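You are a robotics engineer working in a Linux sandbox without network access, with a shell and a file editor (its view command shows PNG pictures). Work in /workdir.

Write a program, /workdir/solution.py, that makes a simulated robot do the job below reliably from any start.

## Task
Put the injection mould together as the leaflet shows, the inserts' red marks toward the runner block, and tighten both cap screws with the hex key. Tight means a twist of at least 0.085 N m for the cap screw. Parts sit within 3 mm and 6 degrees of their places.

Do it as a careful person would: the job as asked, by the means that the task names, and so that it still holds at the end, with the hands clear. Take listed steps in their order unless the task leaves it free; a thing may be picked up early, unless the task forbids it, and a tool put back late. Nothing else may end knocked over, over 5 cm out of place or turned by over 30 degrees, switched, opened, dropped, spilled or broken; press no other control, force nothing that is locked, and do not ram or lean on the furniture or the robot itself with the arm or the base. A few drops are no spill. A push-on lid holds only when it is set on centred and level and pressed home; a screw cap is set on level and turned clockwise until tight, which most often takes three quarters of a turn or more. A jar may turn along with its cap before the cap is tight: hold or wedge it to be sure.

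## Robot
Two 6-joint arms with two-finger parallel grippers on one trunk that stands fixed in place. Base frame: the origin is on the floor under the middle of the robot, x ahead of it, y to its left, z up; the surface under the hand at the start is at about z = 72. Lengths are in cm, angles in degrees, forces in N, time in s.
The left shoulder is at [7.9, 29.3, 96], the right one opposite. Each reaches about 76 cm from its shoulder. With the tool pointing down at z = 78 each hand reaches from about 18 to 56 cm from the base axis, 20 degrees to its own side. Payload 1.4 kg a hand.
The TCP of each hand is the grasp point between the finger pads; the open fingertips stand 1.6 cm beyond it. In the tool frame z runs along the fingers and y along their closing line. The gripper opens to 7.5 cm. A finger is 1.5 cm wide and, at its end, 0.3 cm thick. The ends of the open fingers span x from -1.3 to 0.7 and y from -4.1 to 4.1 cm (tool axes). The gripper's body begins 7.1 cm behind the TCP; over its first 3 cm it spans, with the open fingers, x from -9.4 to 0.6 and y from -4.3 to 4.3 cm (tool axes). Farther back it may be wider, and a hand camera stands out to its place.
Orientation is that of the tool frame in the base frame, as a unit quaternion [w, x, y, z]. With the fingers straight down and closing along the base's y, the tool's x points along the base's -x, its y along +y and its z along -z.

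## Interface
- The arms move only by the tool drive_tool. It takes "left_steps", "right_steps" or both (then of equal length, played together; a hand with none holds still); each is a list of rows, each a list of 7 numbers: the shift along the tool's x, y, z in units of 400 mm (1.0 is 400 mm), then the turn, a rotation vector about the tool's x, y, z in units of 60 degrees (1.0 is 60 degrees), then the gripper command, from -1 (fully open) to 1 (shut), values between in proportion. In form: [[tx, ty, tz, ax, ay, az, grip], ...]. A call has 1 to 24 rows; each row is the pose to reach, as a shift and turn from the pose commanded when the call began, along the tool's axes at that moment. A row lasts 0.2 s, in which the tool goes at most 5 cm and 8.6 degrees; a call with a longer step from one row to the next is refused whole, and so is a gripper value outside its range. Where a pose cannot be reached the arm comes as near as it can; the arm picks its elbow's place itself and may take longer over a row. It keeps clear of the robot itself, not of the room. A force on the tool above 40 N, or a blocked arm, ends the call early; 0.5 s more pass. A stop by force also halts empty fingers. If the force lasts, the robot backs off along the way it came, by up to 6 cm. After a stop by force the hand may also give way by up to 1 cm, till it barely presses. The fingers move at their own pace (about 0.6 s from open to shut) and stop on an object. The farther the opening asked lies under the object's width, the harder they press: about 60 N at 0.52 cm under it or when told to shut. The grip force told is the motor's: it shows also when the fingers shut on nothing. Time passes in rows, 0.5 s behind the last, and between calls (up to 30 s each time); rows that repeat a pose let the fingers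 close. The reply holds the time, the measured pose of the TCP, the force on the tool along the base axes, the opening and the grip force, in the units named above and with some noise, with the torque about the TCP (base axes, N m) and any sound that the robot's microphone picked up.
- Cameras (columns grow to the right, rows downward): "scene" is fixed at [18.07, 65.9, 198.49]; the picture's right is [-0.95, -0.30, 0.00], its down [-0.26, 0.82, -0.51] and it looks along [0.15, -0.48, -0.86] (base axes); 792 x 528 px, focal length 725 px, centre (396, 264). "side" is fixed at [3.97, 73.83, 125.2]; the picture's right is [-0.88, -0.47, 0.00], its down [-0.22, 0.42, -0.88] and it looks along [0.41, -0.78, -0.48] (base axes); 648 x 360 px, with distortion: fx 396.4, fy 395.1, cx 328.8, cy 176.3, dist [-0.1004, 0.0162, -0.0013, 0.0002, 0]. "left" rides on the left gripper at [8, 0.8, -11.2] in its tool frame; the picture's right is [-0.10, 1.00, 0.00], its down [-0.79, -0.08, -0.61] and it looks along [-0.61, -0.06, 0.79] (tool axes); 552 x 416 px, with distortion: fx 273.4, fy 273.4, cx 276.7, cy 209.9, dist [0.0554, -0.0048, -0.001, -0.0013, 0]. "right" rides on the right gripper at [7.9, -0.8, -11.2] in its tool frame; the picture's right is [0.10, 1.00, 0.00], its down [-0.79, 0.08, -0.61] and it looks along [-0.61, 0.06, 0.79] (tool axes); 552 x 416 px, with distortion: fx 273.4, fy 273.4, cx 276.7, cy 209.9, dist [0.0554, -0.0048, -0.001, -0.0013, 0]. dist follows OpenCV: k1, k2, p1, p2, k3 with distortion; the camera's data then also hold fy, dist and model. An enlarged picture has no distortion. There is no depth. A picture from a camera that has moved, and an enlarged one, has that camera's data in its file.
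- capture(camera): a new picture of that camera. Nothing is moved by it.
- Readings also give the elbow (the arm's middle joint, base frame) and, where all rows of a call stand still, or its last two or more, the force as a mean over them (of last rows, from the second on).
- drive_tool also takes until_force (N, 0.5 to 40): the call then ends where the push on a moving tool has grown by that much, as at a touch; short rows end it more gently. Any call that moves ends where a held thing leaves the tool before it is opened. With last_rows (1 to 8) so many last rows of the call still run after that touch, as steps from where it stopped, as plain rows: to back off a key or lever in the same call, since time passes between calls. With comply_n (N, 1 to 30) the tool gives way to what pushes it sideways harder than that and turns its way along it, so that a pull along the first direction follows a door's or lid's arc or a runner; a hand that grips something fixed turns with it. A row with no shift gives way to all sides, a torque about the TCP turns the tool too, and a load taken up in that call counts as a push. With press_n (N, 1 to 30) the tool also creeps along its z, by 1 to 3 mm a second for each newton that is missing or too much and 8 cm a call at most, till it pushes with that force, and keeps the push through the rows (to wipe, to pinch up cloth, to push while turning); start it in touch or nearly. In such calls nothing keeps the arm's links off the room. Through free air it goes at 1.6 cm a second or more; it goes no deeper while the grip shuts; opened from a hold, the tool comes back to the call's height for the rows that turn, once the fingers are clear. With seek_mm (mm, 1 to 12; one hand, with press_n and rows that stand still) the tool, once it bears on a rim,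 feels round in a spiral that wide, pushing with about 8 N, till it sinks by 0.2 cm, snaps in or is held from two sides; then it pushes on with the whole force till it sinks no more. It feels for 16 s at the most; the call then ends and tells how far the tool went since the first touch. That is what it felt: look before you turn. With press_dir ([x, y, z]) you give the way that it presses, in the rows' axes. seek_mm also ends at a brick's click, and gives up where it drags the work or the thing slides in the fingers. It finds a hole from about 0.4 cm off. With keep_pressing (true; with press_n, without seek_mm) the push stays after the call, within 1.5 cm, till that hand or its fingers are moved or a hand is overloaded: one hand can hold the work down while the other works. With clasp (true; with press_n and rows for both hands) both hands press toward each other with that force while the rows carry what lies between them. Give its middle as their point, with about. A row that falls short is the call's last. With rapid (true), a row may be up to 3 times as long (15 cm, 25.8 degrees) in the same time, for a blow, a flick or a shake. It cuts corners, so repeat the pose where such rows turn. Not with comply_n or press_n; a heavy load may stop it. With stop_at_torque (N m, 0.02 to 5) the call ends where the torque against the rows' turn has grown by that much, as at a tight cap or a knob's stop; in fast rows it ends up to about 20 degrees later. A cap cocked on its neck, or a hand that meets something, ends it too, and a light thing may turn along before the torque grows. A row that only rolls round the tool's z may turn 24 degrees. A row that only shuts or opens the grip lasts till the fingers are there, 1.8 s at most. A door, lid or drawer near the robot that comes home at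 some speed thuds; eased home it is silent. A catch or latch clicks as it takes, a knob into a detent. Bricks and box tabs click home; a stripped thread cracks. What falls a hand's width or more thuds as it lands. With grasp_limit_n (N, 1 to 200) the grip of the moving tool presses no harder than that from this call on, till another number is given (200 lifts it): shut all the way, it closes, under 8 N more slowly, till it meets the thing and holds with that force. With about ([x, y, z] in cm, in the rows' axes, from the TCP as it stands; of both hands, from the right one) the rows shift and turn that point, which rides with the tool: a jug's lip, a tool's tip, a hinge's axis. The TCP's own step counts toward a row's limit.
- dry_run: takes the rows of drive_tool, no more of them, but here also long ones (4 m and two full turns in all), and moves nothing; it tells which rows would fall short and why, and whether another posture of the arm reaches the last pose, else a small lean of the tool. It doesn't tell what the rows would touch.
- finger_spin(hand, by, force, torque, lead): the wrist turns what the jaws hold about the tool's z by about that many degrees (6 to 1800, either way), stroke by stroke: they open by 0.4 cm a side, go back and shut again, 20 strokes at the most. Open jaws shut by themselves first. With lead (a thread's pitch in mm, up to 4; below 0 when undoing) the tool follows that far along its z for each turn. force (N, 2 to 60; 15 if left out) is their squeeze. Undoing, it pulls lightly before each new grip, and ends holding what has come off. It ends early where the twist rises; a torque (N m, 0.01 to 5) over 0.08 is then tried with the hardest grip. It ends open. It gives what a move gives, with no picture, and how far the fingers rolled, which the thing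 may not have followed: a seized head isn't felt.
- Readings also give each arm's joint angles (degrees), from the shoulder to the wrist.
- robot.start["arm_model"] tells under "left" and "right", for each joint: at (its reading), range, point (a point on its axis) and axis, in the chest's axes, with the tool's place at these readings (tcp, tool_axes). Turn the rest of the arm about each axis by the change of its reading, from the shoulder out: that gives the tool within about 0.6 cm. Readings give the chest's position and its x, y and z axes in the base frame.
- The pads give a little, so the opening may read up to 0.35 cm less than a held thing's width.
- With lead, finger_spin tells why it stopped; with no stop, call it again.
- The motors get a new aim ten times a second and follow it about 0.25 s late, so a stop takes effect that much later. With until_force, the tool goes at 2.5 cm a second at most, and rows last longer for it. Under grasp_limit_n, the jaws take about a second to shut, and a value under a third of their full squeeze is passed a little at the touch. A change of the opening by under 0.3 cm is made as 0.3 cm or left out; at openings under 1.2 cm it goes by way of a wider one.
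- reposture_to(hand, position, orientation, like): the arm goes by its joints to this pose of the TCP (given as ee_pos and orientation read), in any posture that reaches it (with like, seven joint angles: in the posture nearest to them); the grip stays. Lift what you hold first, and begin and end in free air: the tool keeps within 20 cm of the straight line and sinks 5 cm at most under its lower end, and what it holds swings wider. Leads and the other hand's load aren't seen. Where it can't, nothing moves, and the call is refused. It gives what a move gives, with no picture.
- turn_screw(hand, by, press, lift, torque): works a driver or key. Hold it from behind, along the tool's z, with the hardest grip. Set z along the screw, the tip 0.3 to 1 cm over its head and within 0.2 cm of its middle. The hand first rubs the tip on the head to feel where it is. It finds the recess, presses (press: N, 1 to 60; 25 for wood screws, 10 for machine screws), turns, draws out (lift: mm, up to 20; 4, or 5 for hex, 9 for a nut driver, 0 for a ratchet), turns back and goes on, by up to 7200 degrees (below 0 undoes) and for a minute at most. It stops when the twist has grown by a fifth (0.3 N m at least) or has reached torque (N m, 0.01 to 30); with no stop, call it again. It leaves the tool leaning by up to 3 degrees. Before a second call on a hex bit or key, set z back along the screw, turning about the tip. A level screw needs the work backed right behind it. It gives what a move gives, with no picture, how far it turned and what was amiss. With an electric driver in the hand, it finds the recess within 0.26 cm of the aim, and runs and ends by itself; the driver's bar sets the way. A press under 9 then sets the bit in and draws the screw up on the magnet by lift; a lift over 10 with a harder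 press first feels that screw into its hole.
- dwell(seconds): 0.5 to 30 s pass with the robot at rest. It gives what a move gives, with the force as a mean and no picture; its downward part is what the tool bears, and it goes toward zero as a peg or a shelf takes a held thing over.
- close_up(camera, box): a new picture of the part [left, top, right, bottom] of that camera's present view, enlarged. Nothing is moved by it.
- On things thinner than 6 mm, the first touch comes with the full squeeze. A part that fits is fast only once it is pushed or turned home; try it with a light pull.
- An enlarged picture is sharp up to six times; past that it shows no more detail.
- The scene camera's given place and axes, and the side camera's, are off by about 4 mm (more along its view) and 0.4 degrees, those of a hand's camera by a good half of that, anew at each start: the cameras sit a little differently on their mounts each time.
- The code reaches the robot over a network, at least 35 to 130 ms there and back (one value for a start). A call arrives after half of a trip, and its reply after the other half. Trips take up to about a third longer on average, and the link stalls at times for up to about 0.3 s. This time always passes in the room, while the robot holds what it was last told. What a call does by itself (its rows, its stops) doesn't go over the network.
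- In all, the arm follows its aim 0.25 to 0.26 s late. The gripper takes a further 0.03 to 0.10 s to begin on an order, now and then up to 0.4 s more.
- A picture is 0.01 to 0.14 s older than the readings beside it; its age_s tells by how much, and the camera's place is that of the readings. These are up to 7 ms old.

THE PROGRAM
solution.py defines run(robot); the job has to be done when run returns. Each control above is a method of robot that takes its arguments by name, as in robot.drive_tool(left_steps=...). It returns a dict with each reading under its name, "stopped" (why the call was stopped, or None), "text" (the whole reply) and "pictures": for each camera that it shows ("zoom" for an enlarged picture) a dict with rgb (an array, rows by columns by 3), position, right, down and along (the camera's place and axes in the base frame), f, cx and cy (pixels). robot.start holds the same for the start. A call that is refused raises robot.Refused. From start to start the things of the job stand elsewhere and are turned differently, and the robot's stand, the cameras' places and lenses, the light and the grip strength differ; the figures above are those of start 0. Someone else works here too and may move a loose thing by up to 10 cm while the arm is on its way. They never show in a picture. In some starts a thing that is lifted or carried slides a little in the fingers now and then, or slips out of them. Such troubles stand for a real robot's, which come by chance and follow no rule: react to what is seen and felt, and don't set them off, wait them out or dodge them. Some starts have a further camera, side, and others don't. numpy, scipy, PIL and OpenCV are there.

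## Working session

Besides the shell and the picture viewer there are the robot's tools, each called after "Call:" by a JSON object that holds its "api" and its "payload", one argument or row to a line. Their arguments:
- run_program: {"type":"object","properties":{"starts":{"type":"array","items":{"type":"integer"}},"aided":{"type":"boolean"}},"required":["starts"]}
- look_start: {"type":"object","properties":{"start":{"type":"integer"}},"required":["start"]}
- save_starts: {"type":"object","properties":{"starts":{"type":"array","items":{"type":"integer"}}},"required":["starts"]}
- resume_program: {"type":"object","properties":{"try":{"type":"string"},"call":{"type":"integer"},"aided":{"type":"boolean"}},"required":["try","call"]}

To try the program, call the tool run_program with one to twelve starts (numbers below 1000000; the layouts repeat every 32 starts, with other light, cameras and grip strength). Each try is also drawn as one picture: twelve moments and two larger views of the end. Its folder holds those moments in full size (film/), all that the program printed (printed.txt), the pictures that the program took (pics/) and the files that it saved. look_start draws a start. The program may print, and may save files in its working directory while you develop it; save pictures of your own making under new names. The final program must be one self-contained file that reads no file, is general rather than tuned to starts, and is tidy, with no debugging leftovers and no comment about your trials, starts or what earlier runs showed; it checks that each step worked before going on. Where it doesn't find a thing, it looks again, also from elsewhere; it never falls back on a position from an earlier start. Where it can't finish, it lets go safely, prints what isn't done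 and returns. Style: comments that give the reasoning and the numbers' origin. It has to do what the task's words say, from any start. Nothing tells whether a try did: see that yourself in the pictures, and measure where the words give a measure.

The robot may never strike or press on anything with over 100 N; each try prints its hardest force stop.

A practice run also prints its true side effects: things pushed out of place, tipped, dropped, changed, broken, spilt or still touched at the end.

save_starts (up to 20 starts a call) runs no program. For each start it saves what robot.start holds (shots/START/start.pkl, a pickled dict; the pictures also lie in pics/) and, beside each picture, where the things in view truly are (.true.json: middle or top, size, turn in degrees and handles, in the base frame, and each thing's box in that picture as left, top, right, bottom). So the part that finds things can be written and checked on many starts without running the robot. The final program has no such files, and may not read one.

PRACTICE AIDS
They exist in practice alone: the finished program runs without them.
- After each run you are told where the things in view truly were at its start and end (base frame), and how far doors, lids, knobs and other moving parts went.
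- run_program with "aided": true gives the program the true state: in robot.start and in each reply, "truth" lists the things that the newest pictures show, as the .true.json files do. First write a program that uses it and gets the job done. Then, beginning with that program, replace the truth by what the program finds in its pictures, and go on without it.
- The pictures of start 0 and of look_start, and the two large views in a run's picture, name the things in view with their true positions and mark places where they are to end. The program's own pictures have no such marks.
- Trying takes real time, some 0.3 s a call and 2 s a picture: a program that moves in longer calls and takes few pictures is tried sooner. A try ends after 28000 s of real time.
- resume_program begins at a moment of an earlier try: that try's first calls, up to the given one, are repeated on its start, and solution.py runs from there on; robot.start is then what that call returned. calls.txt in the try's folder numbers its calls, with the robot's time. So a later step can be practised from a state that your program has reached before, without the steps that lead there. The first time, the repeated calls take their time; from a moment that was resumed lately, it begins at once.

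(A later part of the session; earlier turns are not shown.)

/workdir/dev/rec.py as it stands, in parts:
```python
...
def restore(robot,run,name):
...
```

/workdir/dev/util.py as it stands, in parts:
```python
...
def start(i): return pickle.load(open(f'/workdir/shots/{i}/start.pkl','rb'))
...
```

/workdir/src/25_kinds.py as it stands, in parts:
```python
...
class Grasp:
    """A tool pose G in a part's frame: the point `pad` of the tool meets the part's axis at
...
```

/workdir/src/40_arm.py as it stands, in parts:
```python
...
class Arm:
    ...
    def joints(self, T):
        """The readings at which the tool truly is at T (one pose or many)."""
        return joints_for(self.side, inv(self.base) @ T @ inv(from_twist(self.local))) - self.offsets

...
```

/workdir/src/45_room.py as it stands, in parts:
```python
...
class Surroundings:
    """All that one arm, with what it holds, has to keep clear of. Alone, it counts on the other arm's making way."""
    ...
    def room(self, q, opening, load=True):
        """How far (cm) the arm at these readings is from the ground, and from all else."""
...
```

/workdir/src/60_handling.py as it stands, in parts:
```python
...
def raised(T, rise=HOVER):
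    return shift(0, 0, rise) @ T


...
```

```bash
cd /workdir; sed -n 1743,1930p runs/040_start1/log.txt | grep -v certainty | cut -c1-210
```

```text
=== STEP 19 tightening a cap screw t 1700.9 call 1302 cpu 87
    follow 19 [-15.47   6.72  -8.77   1.63  -0.52 -74.63] err [-0.13 -0.23  0.7  -0.49  0.22  0.14] tip [-0.14 -0.03 -0.13]
  look #733 right t=1707.8 ok=True 457/506 [ 0.24  0.25  0.08 -0.01 -0.27 -0.24]
  track #734 cap screw True 0.93/43 [-0.09  0.15 -0.15 -0.13 -0.11 -0.  ]
FLATS [ 0.01 -7.01  2.3 ] 29.225058226580533 [([44.5, -17.5, 76.9], 144.0)]
> take hex key
PRINT no free way for the right arm
> recover hex key
    follow 5 [-0.   -2.5  -3.99  6.49 -0.    0.  ] err [ 0.02 -0.45  0.78 -0.37  0.01 -0.  ] tip [-0.17  0.03 -0.01]
> seen_in_mould hex key
    follow 10 [-28.45   3.45 -12.79  -0.85   5.08  27.76] err [-0.08 -0.3   0.4  -0.66  0.1   0.04] tip [ 0.1  -0.1   0.06]
  look #735 right t=1715.0 ok=True 334/345 [ 0.07 -0.22 -0.16  0.11  0.67  0.36]
  look  right t=1715.0 ok=True 212/250 [-0.03  0.    0.04 -0.04  0.04 -0.02]
  track #736 hex key True 0.99/243 [ 0.02  0.01 -0.01 -0.    0.01  0.01]
  track #737 hex key True 0.92/244 [-0.19 -0.11  0.09  3.75  1.59  0.56]
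  track #738 hex key True 0.86/251 [-0.4  -0.22 -0.08  1.47  0.67 -2.79]
  track #739 hex key True 0.83/263 [-0.64 -0.25  0.36 -1.32 -0.62 -0.63]
    follow 11 [ 25.24  -1.07  16.88  -5.28  -5.57 -59.44] err [-0.2  -0.22  0.31 -0.04  0.08  0.23] tip [-0.12 -0.12  0.04]
  look #740 right t=1718.5 ok=True 487/542 [ 0.06 -0.    0.    0.1  -0.64 -0.24]
  track #741 cap screw True 0.98/43 [-0.06  0.1  -0.16 -0.11 -0.07 -0.  ]
FLATS [ 0.01 -7.01  2.3 ] 29.54157520438575 [([44.5, -17.5, 76.9], 144.0)]
> take hex key
PRINT no free way for the right arm
> recover hex key
    follow 5 [ 0.   -2.53 -4.    6.53  0.   -0.  ] err [-0.08 -0.42  0.75 -0.51  0.01  0.  ] tip [-0.11 -0.04 -0.02]
> seen_in_mould hex key
    follow 9 [-24.26   4.25 -13.55  -0.65  -6.11  -0.21] err [-0.25 -0.29  0.5  -0.59  0.11 -0.39] tip [-0.01 -0.16  0.  ]
  look #742 right t=1725.2 ok=True 270/273 [-0.04 -0.05  0.01  0.27  0.36  0.29]
  look  right t=1725.2 ok=True 232/254 [ 0.03  0.01 -0.06 -0.08 -0.06 -0.05]
  track #743 hex key True 0.94/174 [-0.01  0.    0.01 -0.14  0.02 -0.88]
  track #744 hex key True 0.98/172 [-0.13 -0.03 -0.11  1.79  0.42 -1.1 ]
  track #745 hex key True 0.97/176 [-0.24 -0.06 -0.23  3.84  0.84 -0.75]
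  track #746 hex key True 0.87/183 [-0.36 -0.09 -0.36  1.42  0.31 -0.66]
PLAN hex key [  0.77 -28.87   1.96] [('right', 5, 16, (2.34, 2.34), array([ -0.67, -24.23,   1.57]), '')]
> take hex key
    follow 23 [  9.     0.01  26.54 -20.88  -9.71 142.56] err [-0.4  -0.6   0.22 -0.26 -0.09 -0.17] tip [-0.07 -0.34  0.38]
  look #747 right t=1734.3 ok=True 264/269 [-0.15 -0.04  0.05 -0.62 -0.2  -0.13]
  track #748 hex key True 0.90/193 [ 0.14 -0.02  0.12 -0.17 -0.45  0.04]
    follow 5 [ 0.16  3.52  1.07 -4.67 -0.03  0.01] err [-0.18 -0.16  0.66 -0.42  0.04 -0.01] tip [-0.28 -0.03 -0.14]
  track #749 hex key True 0.94/201 [-0.01 -0.04 -0.02 -0.16 -0.03  0.04]
    jerk [-0.5   0.48  0.  ] -> [-0.06 -0.01 -0.01 -0.71  0.71  0.  ]
  track #750 hex key True 0.95/204 [-0.   -0.1   0.03  0.37 -0.11 -0.02]
    follow 2 [ 0.02  1.74 -0.74 -0.12 -0.27  0.04] err [ 0.07  0.14  0.45 -0.66 -0.14 -0.04] tip [-0.08  0.05 -0.23]
  track #751 hex key True 0.95/191 [ 0.04 -0.1  -0.13  0.38  0.09 -0.02]
    follow 1 [ 0.02 -0.26 -0.62  0.94  0.16  0.03] err [-0.12  0.26 -0.08  0.16  0.24 -0.03] tip [-0.12  0.02 -0.21]
  track #752 hex key True 0.97/193 [ 0.   -0.1   0.03  0.34 -0.09  0.02]
    follow 5 [ 0.03 -4.46 -1.2   5.66 -0.   -0.03] err [-0.13  0.13 -0.02 -0.17 -0.    0.04] tip [-0.01 -0.1  -0.08]
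  track #753 hex key True 1.00/99 [-0.    0.07 -0.02  0.86 -0.16 -0.1 ]
> lay_down
    follow 3 [ 0.99 -0.93  3.6  -4.94 -2.29 -0.29] err [-0.31  0.16 -0.2   0.23 -0.11 -0.01] tip [-0.15 -0.23 -0.04]
  look #754 right t=1746.2 ok=True 259/264 [ 0.04  0.05  0.04  0.01 -0.05  0.07]
  track #755 hex key True 0.99/100 [ 0.    0.06 -0.02  0.83 -0.19 -0.1 ]
    follow 6 [ 0.38  4.13  1.03 -5.34  0.09  0.05] err [-0.21 -0.2   0.1   0.56 -0.1  -0.05] tip [-0.29 -0.09  0.08]
  look #756 right t=1748.5 ok=True 228/233 [ 0.04 -0.01 -0.01  0.05  0.03 -0.  ]
    follow 5 [ 0.03 -4.64 -1.09  5.74 -0.   -0.04] err [-0.02 -0.46  0.69 -0.34  0.01  0.04] tip [-0.16  0.05  0.07]
  look #757 right t=1753.5 ok=True 261/265 [-0.18 -0.11 -0.03 -0.01 -0.01 -0.21]
  track #758 hex key True 0.97/209 [ 0.12 -0.05 -0.04 -0.11 -0.23  0.14]
    follow 33 [  13.55   -2.47   -8.47   18.53   17.61 -174.68] err [-0.25 -0.47  0.87  0.08 -0.    0.87] tip [-0.5  -0.13 -0.01]
  look #759 right t=1763.5 ok=True 425/485 [ 0.18 -0.01 -0.01  0.18 -0.06  0.27]
  track #760 cap screw True 0.95/43 [-0.12  0.07 -0.18 -0.08 -0.11 -0.  ]
FLATS [ 0.01 -7.01  2.3 ] 28.7601883841223 [([44.5, -17.5, 76.9], 144.0)]
> take hex key
PRINT no free way for the right arm
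> recover hex key
    follow 5 [ 0.01 -2.81 -3.8   6.61  0.   -0.01] err [ 0.03 -0.56  0.74 -0.38 -0.09  0.01] tip [-0.15  0.01  0.06]
> seen_in_mould hex key
    follow 8 [-21.49   9.41 -22.26   3.8   -8.86  17.03] err [-0.06 -0.98  1.37 -0.41 -0.16 -0.03] tip [-0.33  0.08  0.14]
  look #761 right t=1770.3 ok=True 294/299 [ 0.06  0.17  0.06  0.47  0.24 -0.08]
  look  right t=1770.3 ok=True 283/304 [ 0.02  0.03 -0.08 -0.03 -0.   -0.06]
  track #762 hex key True 0.90/167 [-0.26 -0.02  0.2   0.21 -0.25 -0.32]
  track #763 hex key True 0.96/170 [-0.31 -0.03  0.03  1.59 -0.12 -1.31]
  track #764 hex key True 0.95/170 [-0.36 -0.04 -0.14  3.56  0.05 -1.24]
  track #765 hex key True 0.96/174 [-0.41 -0.05 -0.32  3.3   0.01 -0.51]
PLAN hex key [  0.46 -28.67   3.03] [('right', 5, 15, (2.34, 2.34), array([ -0.67, -24.23,   1.57]), '')]
> take hex key
    follow 25 [  8.1   -2.11  27.38 -21.8   -5.25 156.94] err [-0.2  -0.04  0.09 -0.09 -0.15 -0.24] tip [-0.13 -0.17  0.02]
  look #766 right t=1780.3 ok=True 263/267 [-0.1  -0.07  0.08 -0.66 -0.17  0.12]
  track #767 hex key True 0.87/197 [ 0.2   0.01  0.55 -0.25 -0.31  0.08]
    follow 4 [-0.52  2.76  1.15 -4.82  0.07  0.97] err [-0.25 -0.02  0.26  0.   -0.05  0.44] tip [-0.23 -0.11 -0.09]
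  track #768 hex key True 0.85/206 [-0.06 -0.02  0.16 -0.27 -0.3   0.09]
    follow 2 [ 0.02  1.55  0.11 -1.9   0.02 -0.52] err [-0.03  0.03  0.3  -0.08 -0.03  0.22] tip [-0.16  0.04 -0.14]
  track #769 hex key True 0.91/193 [ 0.04 -0.02  0.01 -0.29 -0.06  0.09]
    follow 1 [ 0.07  0.12 -0.8   0.44  0.01 -0.32] err [-0.07 -0.09  0.3  -0.25 -0.01  0.22] tip [-0.08 -0.02 -0.05]
  track #770 hex key True 0.91/192 [-0.01 -0.02 -0.   -0.3   0.11  0.1 ]
PRINT the fingers didn't close on the hex key
> recover hex key
    follow 5 [ 0.04 -4.25 -1.61  5.86 -0.   -0.04] err [-0.02  0.05 -0.08 -0.16  0.01 -0.06] tip [ 0.08 -0.05  0.01]
> seen_in_mould hex key
    follow 12 [ -7.62   2.45 -27.6   22.56  22.03 -68.2 ] err [-0.09 -0.27  0.4  -0.14  0.07  0.5 ] tip [-0.09 -0.03  0.02]
  look #771 right t=1793.0 ok=True 399/442 [ 0.03  0.03 -0.1   0.19  0.33 -0.17]
  look  right t=1793.0 ok=True 235/264 [-0.05 -0.04 -0.04  0.1  -0.17 -0.06]
  track #772 hex key True 0.95/246 [-0.22 -0.08  0.13 -1.23 -0.65 -0.47]
  track #773 hex key True 0.93/246 [-0.42 -0.19  0.14  0.35 -0.03 -1.41]
  track #774 hex key True 0.90/251 [-0.61 -0.3   0.14  0.79  0.15 -2.94]
  track #775 hex key True 0.86/255 [-0.8  -0.42  0.14  1.36  0.39 -4.23]
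    follow 23 [  21.7   -10.05   32.35  -13.48   -7.68 -141.77] err [-0.19 -0.61  0.61 -0.18 -0.01  0.46] tip [-0.2  -0.1   0.16]
  look #776 right t=1800.1 ok=True 271/388 [ 0.04  0.04  0.1   0.4  -0.18  0.25]
  track #777 cap screw True 0.93/44 [-0.01  0.1  -0.12 -0.1  -0.01 -0.  ]
FLATS [ 0.01 -7.01  2.3 ] -29.793629387760458 [([44.5, -17.5, 76.9], 144.0)]
> take hex key
    follow 16 [-37.4   46.4  -66.26  35.03  31.39  60.35] err [-0.16 -1.03  1.08 -0.6  -0.17 -0.14] tip [-0.03 -0.19  0.33]
  look #778 right t=1805.3 ok=True 277/279 [-0.12 -0.04  0.11 -0.07 -0.17 -0.22]
  track #779 hex key True 0.97/136 [-0.05 -0.    0.03  0.18  0.43 -0.04]
    follow 5 [ 0.14  5.1  -4.41  0.52  0.19  0.56] err [-0.1  -0.56  0.81  0.36  0.28  0.24] tip [-0.18  0.14  0.29]
  track #780 hex key True 0.96/168 [ 0.05 -0.   -0.03  0.08  0.01  0.  ]
    jerk [-0.62  0.31 -0.  ] -> [-0.04  0.1  -0.29 -0.29  0.12 -0.  ]
  track #781 hex key True 0.95/173 [ 0.03  0.01  0.06  0.05 -0.03 -0.  ]
    follow 3 [ 0.17  2.35 -1.56 -1.07 -0.46 -0.31] err [-0.08  0.23  0.05  0.08 -0.14  0.11] tip [-0.16  0.03 -0.2 ]
  track #782 hex key True 0.90/164 [ 0.07  0.03 -0.02  0.03  0.11 -0.04]
    follow 1 [ 0.26  0.97 -2.86  1.2   0.12 -0.2 ] err [-0.16  0.04  0.07 -0.2   0.17 -0.1 ] tip [-0.01 -0.1  -0.05]
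  track #783 hex key True 0.91/164 [ 0.15  0.09  0.01 -0.05  0.06 -0.13]
    jerk [0.45 0.52 0.  ] -> [-0.12  0.2   0.89  0.28  0.59 -0.  ]
  track #784 hex key True 0.89/164 [-0.09 -0.01  0.07  0.01 -0.11  0.02]
    follow 1 [ 0.3  -0.78  0.21 -0.51 -0.72  0.03] err [-0.21  1.29 -1.79  1.05 -0.09 -0.02] tip [-0.18 -0.06 -0.31]
  track #785 hex key True 0.90/162 [ 0.04  0.03 -0.04  0.06  0.07 -0.04]
    follow 1 [ 0.33 -0.09 -0.89 -0.62  0.1  -0.04] err [-0.24  0.8  -0.41  0.31 -0.1   0.04] tip [-0.29  0.01 -0.45]
  track #786 hex key True 0.92/167 [-0.21  0.09 -0.18  0.05 -0.09 -0.1 ]
    follow 2 [ 0.22 -4.31  7.45 -2.76  0.07 -0.14] err [-0.32 -1.3   2.51 -1.58  0.04  0.03] tip [-0.16 -0.17  0.02]
  track #787 hex key True 0.93/166 [-0.2  -0.02  0.06 -0.11  0.63  0.01]
    follow 1 [ 0.26  2.57 -4.58  2.6  -0.25  0.74] err [-0.33  0.25 -2.2   0.61 -0.24  0.26] tip [ 0.19 -0.68  0.47]
  track #788 hex key True 0.92/171 [ 0.22  0.01  0.16  0.09 -0.05 -0.02]
    follow 2 [ 0.3   2.04 -1.99  0.82  0.36 -0.25] err [-0.32 -0.63 -0.9   0.19  0.23  0.05] tip [ 0.25 -0.56  0.79]
  track #789 hex key True 0.94/171 [ 0.17  0.07  0.22 -0.11 -0.03 -0.09]
    jerk [1.01 0.   0.  ] -> [-0.07  0.08 -0.61  0.1   0.01 -0.  ]
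  track #790 hex key True 0.94/175 [ 0.01  0.11  0.11 -0.07 -0.02 -0.14]
    jerk [1.19 0.   0.  ] -> [-0.01  1.28 -3.11  1.5   0.   -0.  ]
  track #791 hex key True 0.93/136 [-0.08 -0.1  -0.15  0.28  0.23  0.09]
    jerk [2.01 0.56 0.  ] -> [ 0.   -0.66 -0.76 -0.46  0.49  0.01]
  track #792 hex key True 0.96/131 [ 0.2  -0.04  0.03  0.25  0.13 -0.04]
    jerk [3.32 0.56 0.  ] -> [-0.01  0.56 -0.74  0.66  0.71 -0.01]
  track #793 hex key True 0.97/122 [ 0.13  0.    0.12  0.13  0.04 -0.02]
    jerk [2.59 0.   0.  ] -> [ 0.    0.04 -0.07  0.01 -0.01  0.  ]
  track #794 hex key True 0.97/122 [ 0.01 -0.01  0.    0.14  0.04  0.03]
    jerk [2.59 0.   0.  ] -> [-0.   -0.03  0.08 -0.02  0.01 -0.  ]
  track #795 hex key True 0.96/123 [ 0.01 -0.01 -0.01  0.17 -0.    0.02]
PRINT the right hand doesn't get to its place
> recover hex key
    follow 5 [ 0.06 -4.31  0.89 -1.99  0.01 -0.07] err [ 0.03  0.42 -3.36  2.22 -0.02  0.07] tip [ 0.14 -0.15  1.02]
> seen_in_mould hex key
    follow 14 [ 15.97 -39.57  48.41 -22.58 -24.71  79.71] err [-0.14 -0.22 -0.01  0.07 -0.08 -0.31] tip [-0.08 -0.1   0.17]
  look #796 right t=1834.0 ok=True 398/442 [ 0.2  -0.02 -0.17 -0.42  0.55  0.26]
  look  right t=1834.0 ok=True 241/267 [ 0.01  0.01 -0.    0.06 -0.11 -0.02]
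  track #797 hex key True 0.89/239 [0.26 0.09 0.59 0.44 1.01 0.18]
  track #798 hex key True 0.92/242 [ 0.03  0.01  0.54 -0.18  0.72 -2.23]
  track #799 hex key True 0.88/246 [-0.18 -0.11  0.54  0.75  1.14 -3.33]
  track #800 hex key True 0.88/254 [-0.4  -0.2   0.49 -0.2   0.66 -1.54]
PLAN hex key [  0.96 -29.51   2.13] [('right', 5, 18, (2.34, 2.34), array([ -0.67, -24.23,   1.57]), '')]
> take hex key
    follow 12 [  9.45  -0.23  27.85 -24.53 -25.71  68.73] err [-0.31 -0.45  0.37  0.16 -0.01 -0.32] tip [-0.31 -0.15  0.17]
  look #801 right t=1839.9 ok=True 253/256 [-0.18 -0.05  0.07 -0.18 -0.29 -0.14]
  track #802 hex key True 0.91/195 [ 0.27  0.    0.05 -0.19  0.07  0.05]
    follow 5 [ 0.28  3.82  0.22 -4.58 -0.34  0.4 ] err [-0.19 -0.28  0.6   0.01 -0.28  0.39] tip [-0.36 -0.08 -0.  ]
  track #803 hex key True 0.94/201 [ 0.08 -0.   -0.07 -0.23  0.02  0.09]
    jerk [-0.82  1.07  0.  ] -> [-0.2  -0.04  0.03 -0.8   0.61  0.  ]
  track #804 hex key True 0.95/198 [-0.05 -0.01  0.13 -0.2  -0.21  0.08]
    jerk [-0.    0.54 -0.  ] -> [-0.01 -0.01 -0.03  0.08  0.7   0.  ]
  track #805 hex key True 0.91/204 [-0.01 -0.01  0.01 -0.26 -0.02  0.09]
    follow 2 [ 0.34  1.58 -0.49 -0.66 -1.09 -0.52] err [-0.21 -0.3   0.46 -0.35 -0.   -0.08] tip [-0.16 -0.12  0.06]
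  track #806 hex key True 0.95/190 [ 0.03  0.   -0.09 -0.2   0.09  0.08]
    jerk [-0.18  0.93  0.  ] -> [-0.13 -0.    0.01 -0.19  0.39 -0.  ]
  track #807 hex key True 0.94/193 [-0.03 -0.    0.09 -0.18 -0.13  0.08]
    jerk [-0.    0.57  0.  ] -> [-0.09 -0.04  0.03  0.    0.62  0.  ]
  track #808 hex key True 0.93/196 [-0.04 -0.    0.06 -0.18 -0.09  0.1 ]
PRINT the fingers didn't close on the hex key
> recover hex key
    follow 5 [ 0.03 -4.41 -1.22  5.64 -0.   -0.04] err [-0.    0.24 -0.4  -0.03 -0.   -0.07] tip [ 0.17 -0.07 -0.  ]
> seen_in_mould hex key
    follow 5 [ 6.13 -8.55 -6.19 17.3   5.56 -7.16] err [-0.6  -0.52  0.72 -0.48  0.32  0.56] tip [-0.24 -0.31  0.02]
  look #809 right t=1854.5 ok=True 305/306 [ 0.05 -0.    0.03 -0.16 -0.01  0.06]
  look  right t=1854.5 ok=True 312/324 [-0.01 -0.02 -0.06 -0.03  0.08  0.02]
  track #810 hex key False 0.36/178 [0. 0. 0. 0. 0. 0.]
  track #811 hex key False 0.39/183 [0. 0. 0. 0. 0. 0.]
  track #812 hex key False 0.39/186 [0. 0. 0. 0. 0. 0.]
  track #813 hex key False 0.39/188 [0. 0. 0. 0. 0. 0.]
  look #814 right t=1854.5 ok=True 322/326 [ 0.02 -0.01  0.02 -0.06 -0.07 -0.01]
  track #815 hex key False 0.29/208 [0. 0. 0. 0. 0. 0.]
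  track #816 hex key True 0.77/200 [ 0.38 -0.23 -0.01 -0.02  1.28  0.24]
  track #817 hex key True 0.76/199 [-0.01  0.01 -0.05  0.24 -0.06 -0.29]
  track #818 hex key True 0.86/193 [ 0.37  0.45  0.92 -0.72  1.05 -0.11]
  track #819 hex key True 0.86/188 [-0.02 -0.01  0.09 -0.56 -0.15 -0.01]
  track #820 hex key True 0.91/200 [ 0.39 -0.11  0.19  0.06  1.26  0.1 ]
  track #821 hex key True 0.91/198 [-0.01 -0.    0.03  0.01 -0.01  0.02]
  track #822 hex key True 0.82/178 [ 0.42  0.26  0.48 -0.09  1.22 -0.28]
  track #823 hex key True 0.83/173 [-0.01  0.    0.04 -0.09 -0.01  0.09]
```

View /workdir/runs/040_start1/film.png

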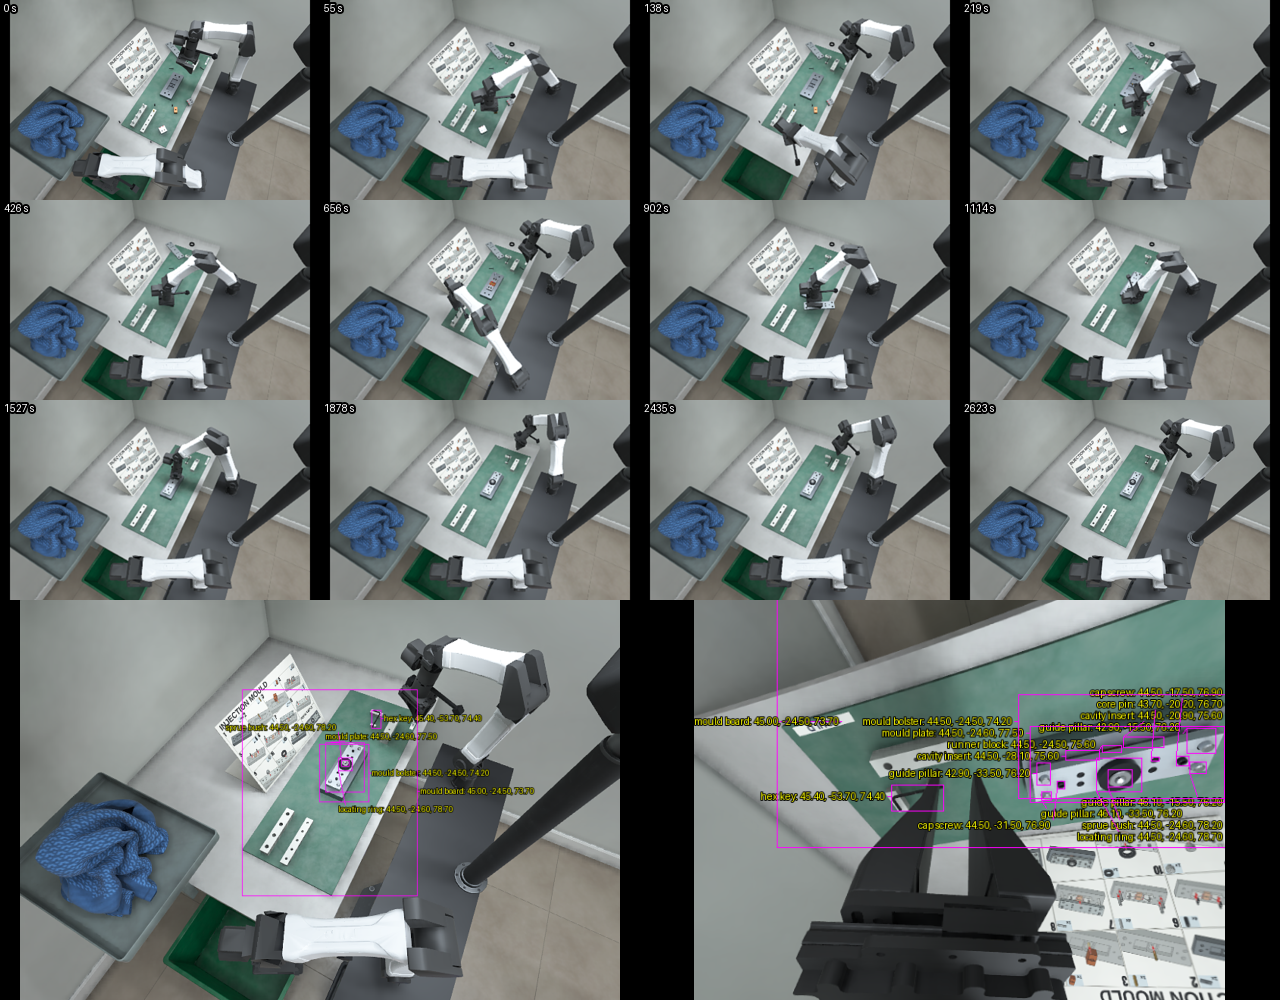

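```bash
cd /workdir; cat dev/t_plan.py | head -40; ./p - <<'E'
import sys; sys.path.insert(0,'/workdir/dev')
import rec
from lib import *
import lib
np.set_printoptions(precision=2,suppress=True,linewidth=200)
class R: start=start(0); Refused=Exception
r=R(); r.start=dict(start(0)); r.start.setdefault('time',0)
for run in ('040_start1','040_start21','040_start28','040_start9','040_start15'):
    b=rec.restore(r,run,'18'); arm=b.arms[1]; print(run,b.O,arm.offsets)
    key=b.parts[-1]; around=Surroundings(b,arm,ignore=key,alone=True)
    for h,yaw,lean in itertools.product((4.7,),(-75,-70,-65,-60),(-58,-62,-66)):
        G=Grasp(0.55,h,(0,0,1.2),yaw=yaw,lean=lean).G
        T=KEY_HOME@G
        print(h,yaw,lean,arm.joints(T),arm.joints(raised(T))[2].round(1),np.round(around.room(arm.joints(T),1.9),2))
E
```

```text
from lib import *
class R:
    def __init__(s,i): s.start=start(i)
KINDS={k.name:k for k in(BRASS,CORE,PILLAR,RUNNER,INSERT,PLATE,SCREW,BUSH,RING)}
def truth_parts(tr,O):
    out=[]
    for t in tr:
        if t['name'] not in KINDS: continue
        k=KINDS[t['name']];Rm=rot(t['yaw']*Z)
        if k is PLATE: Rm=Rm@rot(90*Z)
        if t['tilt']>45: Rm=Rm@rot(t['tilt']*Y)
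        c=np.array(t['centre'])-O
        out.append(Part(k,pose(Rm,c)@shift(-k.middle)))
    return out
def bench_for(i):
    b=Bench(R(i));O=origin(i)+[0,0,72.8]
    for a in b.arms: a.base=shift(-O)
    b.parts=truth_parts(truth(i),O);return b,O
def brief(m): return 'NONE' if m is None else '>'.join(x.arm.name[0]+str(round(angle_between(-Z,(x.begin@x.grasp.G)[:3,2]))) for x in m)
if __name__=='__main__':
  for i in (map(int,sys.argv[1:]) if sys.argv[1:] else range(32)):
    b,O=bench_for(i);s=f'{i} ';t=time.time()
    for kind,g,_ in STEPS:
        ps=[p for p in b.parts if p.kind is kind and not p.fitted]
        if not ps: continue
        p=ps[0];m=plan_moves(b,p,g)
        if m is None or len(m)>2 or sys.argv[1:]: s+=p.kind.name.split()[0]+':'+brief(m)+(str(p.middle()+O*(1,1,0)) if m is None else '')+' '
        p.T=g;p.fitted=True
    print(s,round(time.time()-t,1),flush=True)
PRINT 040_start1 [ 44.5 -24.5  72.8] [ 0.03  1.33 -0.3  -2.26 -0.18  2.45]
PRINT 4.7 -75 -58 [-46.06  84.52  29.33  83.94  31.09 -37.92] 29.8 [0.61 0.6 ]
PRINT 4.7 -75 -62 [-45.49  76.04  44.56  73.18  28.84 -40.4 ] 44.2 [0.62 0.69]
PRINT 4.7 -75 -66 [-44.84  70.26  54.41  65.27  26.44 -42.75] 53.8 [0.64 0.73]
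PRINT 4.7 -70 -58 [-46.95  78.91  41.51  75.08  34.35 -35.78] 42.0 [0.52 0.51]
PRINT 4.7 -70 -62 [-46.45  72.37  52.86  66.03  32.18 -38.51] 52.8 [0.54 0.69]
PRINT 4.7 -70 -66 [-45.86  67.19  61.57  58.45  29.83 -41.1 ] 61.1 [0.55 0.73]
PRINT 4.7 -65 -58 [-47.83  75.53  49.39  68.41  37.72 -33.68] 50.0 [0.44 0.42]
PRINT 4.7 -65 -62 [-47.4   69.71  59.39  59.73  35.64 -36.71] 59.5 [0.46 0.69]
PRINT 4.7 -65 -66 [-46.88  64.86  67.55  52.14  33.35 -39.57] 67.3 [0.47 0.73]
PRINT 4.7 -60 -58 [-48.71  73.18  55.46  62.65  41.21 -31.65] 56.2 [0.23 0.32]
PRINT 4.7 -60 -62 [-48.35  67.74  64.81  53.94  39.21 -35.01] 65.1 [0.38 0.57]
PRINT 4.7 -60 -66 [-47.9   63.12  72.67  46.16  36.99 -38.17] 72.7 [0.4  0.68]
PRINT 040_start21 [49.5 -9.5 72.8] [ 0.01  0.35 -0.05  0.03 -0.44  0.48]
PRINT 4.7 -75 -58 [-28.77  61.62  77.07  45.93  34.69 -56.21] 77.1 [0.61 0.6 ]
PRINT 4.7 -75 -62 [-27.87  58.36  81.5   41.58  31.4  -58.71] 81.3 [0.62 0.69]
PRINT 4.7 -75 -66 [-26.87  55.37  85.5   37.65  27.98 -61.04] 85.0 [0.64 0.73]
PRINT 4.7 -70 -58 [-29.43  59.32  82.8   38.69  37.08 -55.24] 83.0 [0.52 0.51]
PRINT 4.7 -70 -62 [-28.57  56.09  87.3   34.08  33.77 -57.89] 87.2 [0.54 0.69]
PRINT 4.7 -70 -66 [-27.6   53.12  91.37  29.92  30.3  -60.36] 91.0 [0.55 0.73]
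PRINT 4.7 -65 -58 [-30.1   57.49  88.    31.48  39.57 -54.43] 88.3 [0.44 0.42]
PRINT 4.7 -65 -62 [-29.28  54.3   92.57  26.58  36.23 -57.25] 92.6 [0.46 0.69]
PRINT 4.7 -65 -66 [-28.34  51.37  96.73  22.15  32.71 -59.84] 96.6 [0.47 0.73]
PRINT 4.7 -60 -58 [-30.77  56.11  92.73  24.21  42.14 -53.82] 93.2 [0.23 0.32]
PRINT 4.7 -60 -62 [-29.99  53.    97.39  18.99  38.77 -56.8 ] 97.6 [0.38 0.57]
PRINT 4.7 -60 -66 [-29.09  50.14 101.62  14.27  35.21 -59.54] 101.7 [0.4  0.68]
PRINT 040_start28 [ 39.5 -19.5  72.8] [-0.28  0.88  0.17 -3.81  3.08 -0.79]
PRINT 4.7 -75 -58 [-44.4   62.76  76.41  59.74  28.42 -35.52] 76.7 [0.61 0.6 ]
PRINT 4.7 -75 -62 [-43.75  58.85  82.    54.01  26.15 -38.11] 81.9 [0.62 0.69]
PRINT 4.7 -75 -66 [-43.    55.22  87.16  48.61  23.71 -40.57] 86.8 [0.64 0.73]
PRINT 4.7 -70 -58 [-45.4   61.16  80.56  54.91  31.63 -33.29] 80.9 [0.52 0.51]
PRINT 4.7 -70 -62 [-44.83  57.26  86.24  48.84  29.43 -36.13] 86.3 [0.54 0.69]
PRINT 4.7 -70 -66 [-44.16  53.63  91.5   43.12  27.05 -38.83] 91.3 [0.55 0.73]
PRINT 4.7 -65 -58 [-46.41  59.95  84.26  50.3   34.97 -31.11] 84.7 [0.44 0.42]
PRINT 4.7 -65 -62 [-45.92  56.06  90.06  43.84  32.85 -34.23] 90.2 [0.46 0.69]
PRINT 4.7 -65 -66 [-45.32  52.45  95.43  37.74  30.53 -37.19] 95.4 [0.47 0.73]
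PRINT 4.7 -60 -58 [-47.4   59.1   87.55  45.87  38.43 -28.98] 88.2 [0.23 0.32]
PRINT 4.7 -60 -62 [-47.    55.24  93.48  38.96  36.4  -32.42] 93.8 [0.38 0.57]
PRINT 4.7 -60 -66 [-46.49  51.67  98.98  32.43  34.14 -35.67] 99.1 [0.4  0.68]
PRINT 040_start9 [ 49.5 -14.5  72.8] [ 0.16  0.77  0.11 -1.27 -1.72 -3.17]
PRINT 4.7 -75 -58 [-34.4   68.03  63.58  57.2   35.8  -46.78] 63.7 [0.61 0.6 ]
PRINT 4.7 -75 -62 [-33.6   64.1   69.48  51.73  32.79 -49.31] 69.3 [0.62 0.69]
PRINT 4.7 -75 -66 [-32.71  60.58  74.68  46.79  29.64 -51.67] 74.2 [0.64 0.73]
PRINT 4.7 -70 -58 [-35.12  65.37  70.01  50.07  38.51 -45.48] 70.2 [0.52 0.51]
PRINT 4.7 -70 -62 [-34.38  61.55  75.78  44.4   35.5  -48.21] 75.7 [0.54 0.69]
PRINT 4.7 -70 -66 [-33.53  58.12  80.92  39.26  32.34 -50.74] 80.6 [0.55 0.73]
PRINT 4.7 -65 -58 [-35.85  63.27  75.63  43.15  41.32 -44.32] 76.0 [0.44 0.42]
PRINT 4.7 -65 -62 [-35.16  59.56  81.36  37.22  38.32 -47.27] 81.5 [0.46 0.69]
PRINT 4.7 -65 -66 [-34.35  56.2   86.5   31.83  35.14 -49.98] 86.4 [0.47 0.73]
PRINT 4.7 -60 -58 [-36.58  61.67  80.62  36.34  44.24 -43.35] 81.2 [0.23 0.32]
PRINT 4.7 -60 -62 [-35.94  58.07  86.36  30.08  41.24 -46.52] 86.6 [0.38 0.57]
PRINT 4.7 -60 -66 [-35.18  54.8   91.52  24.39  38.04 -49.43] 91.6 [0.4  0.68]
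PRINT 040_start15 [ 44.5 -19.5  72.8] [-0.08  0.22 -0.2  -1.86  1.25 -0.79]
PRINT 4.7 -75 -58 [-41.23  68.51  63.33  62.82  31.39 -39.84] 63.5 [0.61 0.6 ]
PRINT 4.7 -75 -62 [-40.56  64.22  69.87  56.68  28.85 -42.42] 69.6 [0.62 0.69]
PRINT 4.7 -75 -66 [-39.8   60.35  75.67  51.07  26.14 -44.84] 75.2 [0.64 0.73]
PRINT 4.7 -70 -58 [-42.1   66.16  68.98  56.82  34.49 -38.02] 69.2 [0.52 0.51]
PRINT 4.7 -70 -62 [-41.5   61.97  75.4   50.47  32.   -40.83] 75.3 [0.54 0.69]
PRINT 4.7 -70 -66 [-40.79  58.18  81.16  44.62  29.32 -43.48] 80.8 [0.55 0.73]
PRINT 4.7 -65 -58 [-42.98  64.31  73.92  51.11  37.72 -36.29] 74.3 [0.44 0.42]
PRINT 4.7 -65 -62 [-42.44  60.21  80.31  44.45  35.27 -39.37] 80.3 [0.46 0.69]
PRINT 4.7 -65 -66 [-41.8   56.48  86.08  38.3   32.63 -42.26] 85.9 [0.47 0.73]
PRINT 4.7 -60 -58 [-43.84  62.91  78.27  45.59  41.06 -34.67] 78.8 [0.23 0.32]
PRINT 4.7 -60 -62 [-43.38  58.89  84.69  38.56  38.66 -38.06] 84.9 [0.38 0.57]
PRINT 4.7 -60 -66 [-42.8   55.25  90.5   32.04  36.05 -41.22] 90.5 [0.4  0.68]
```

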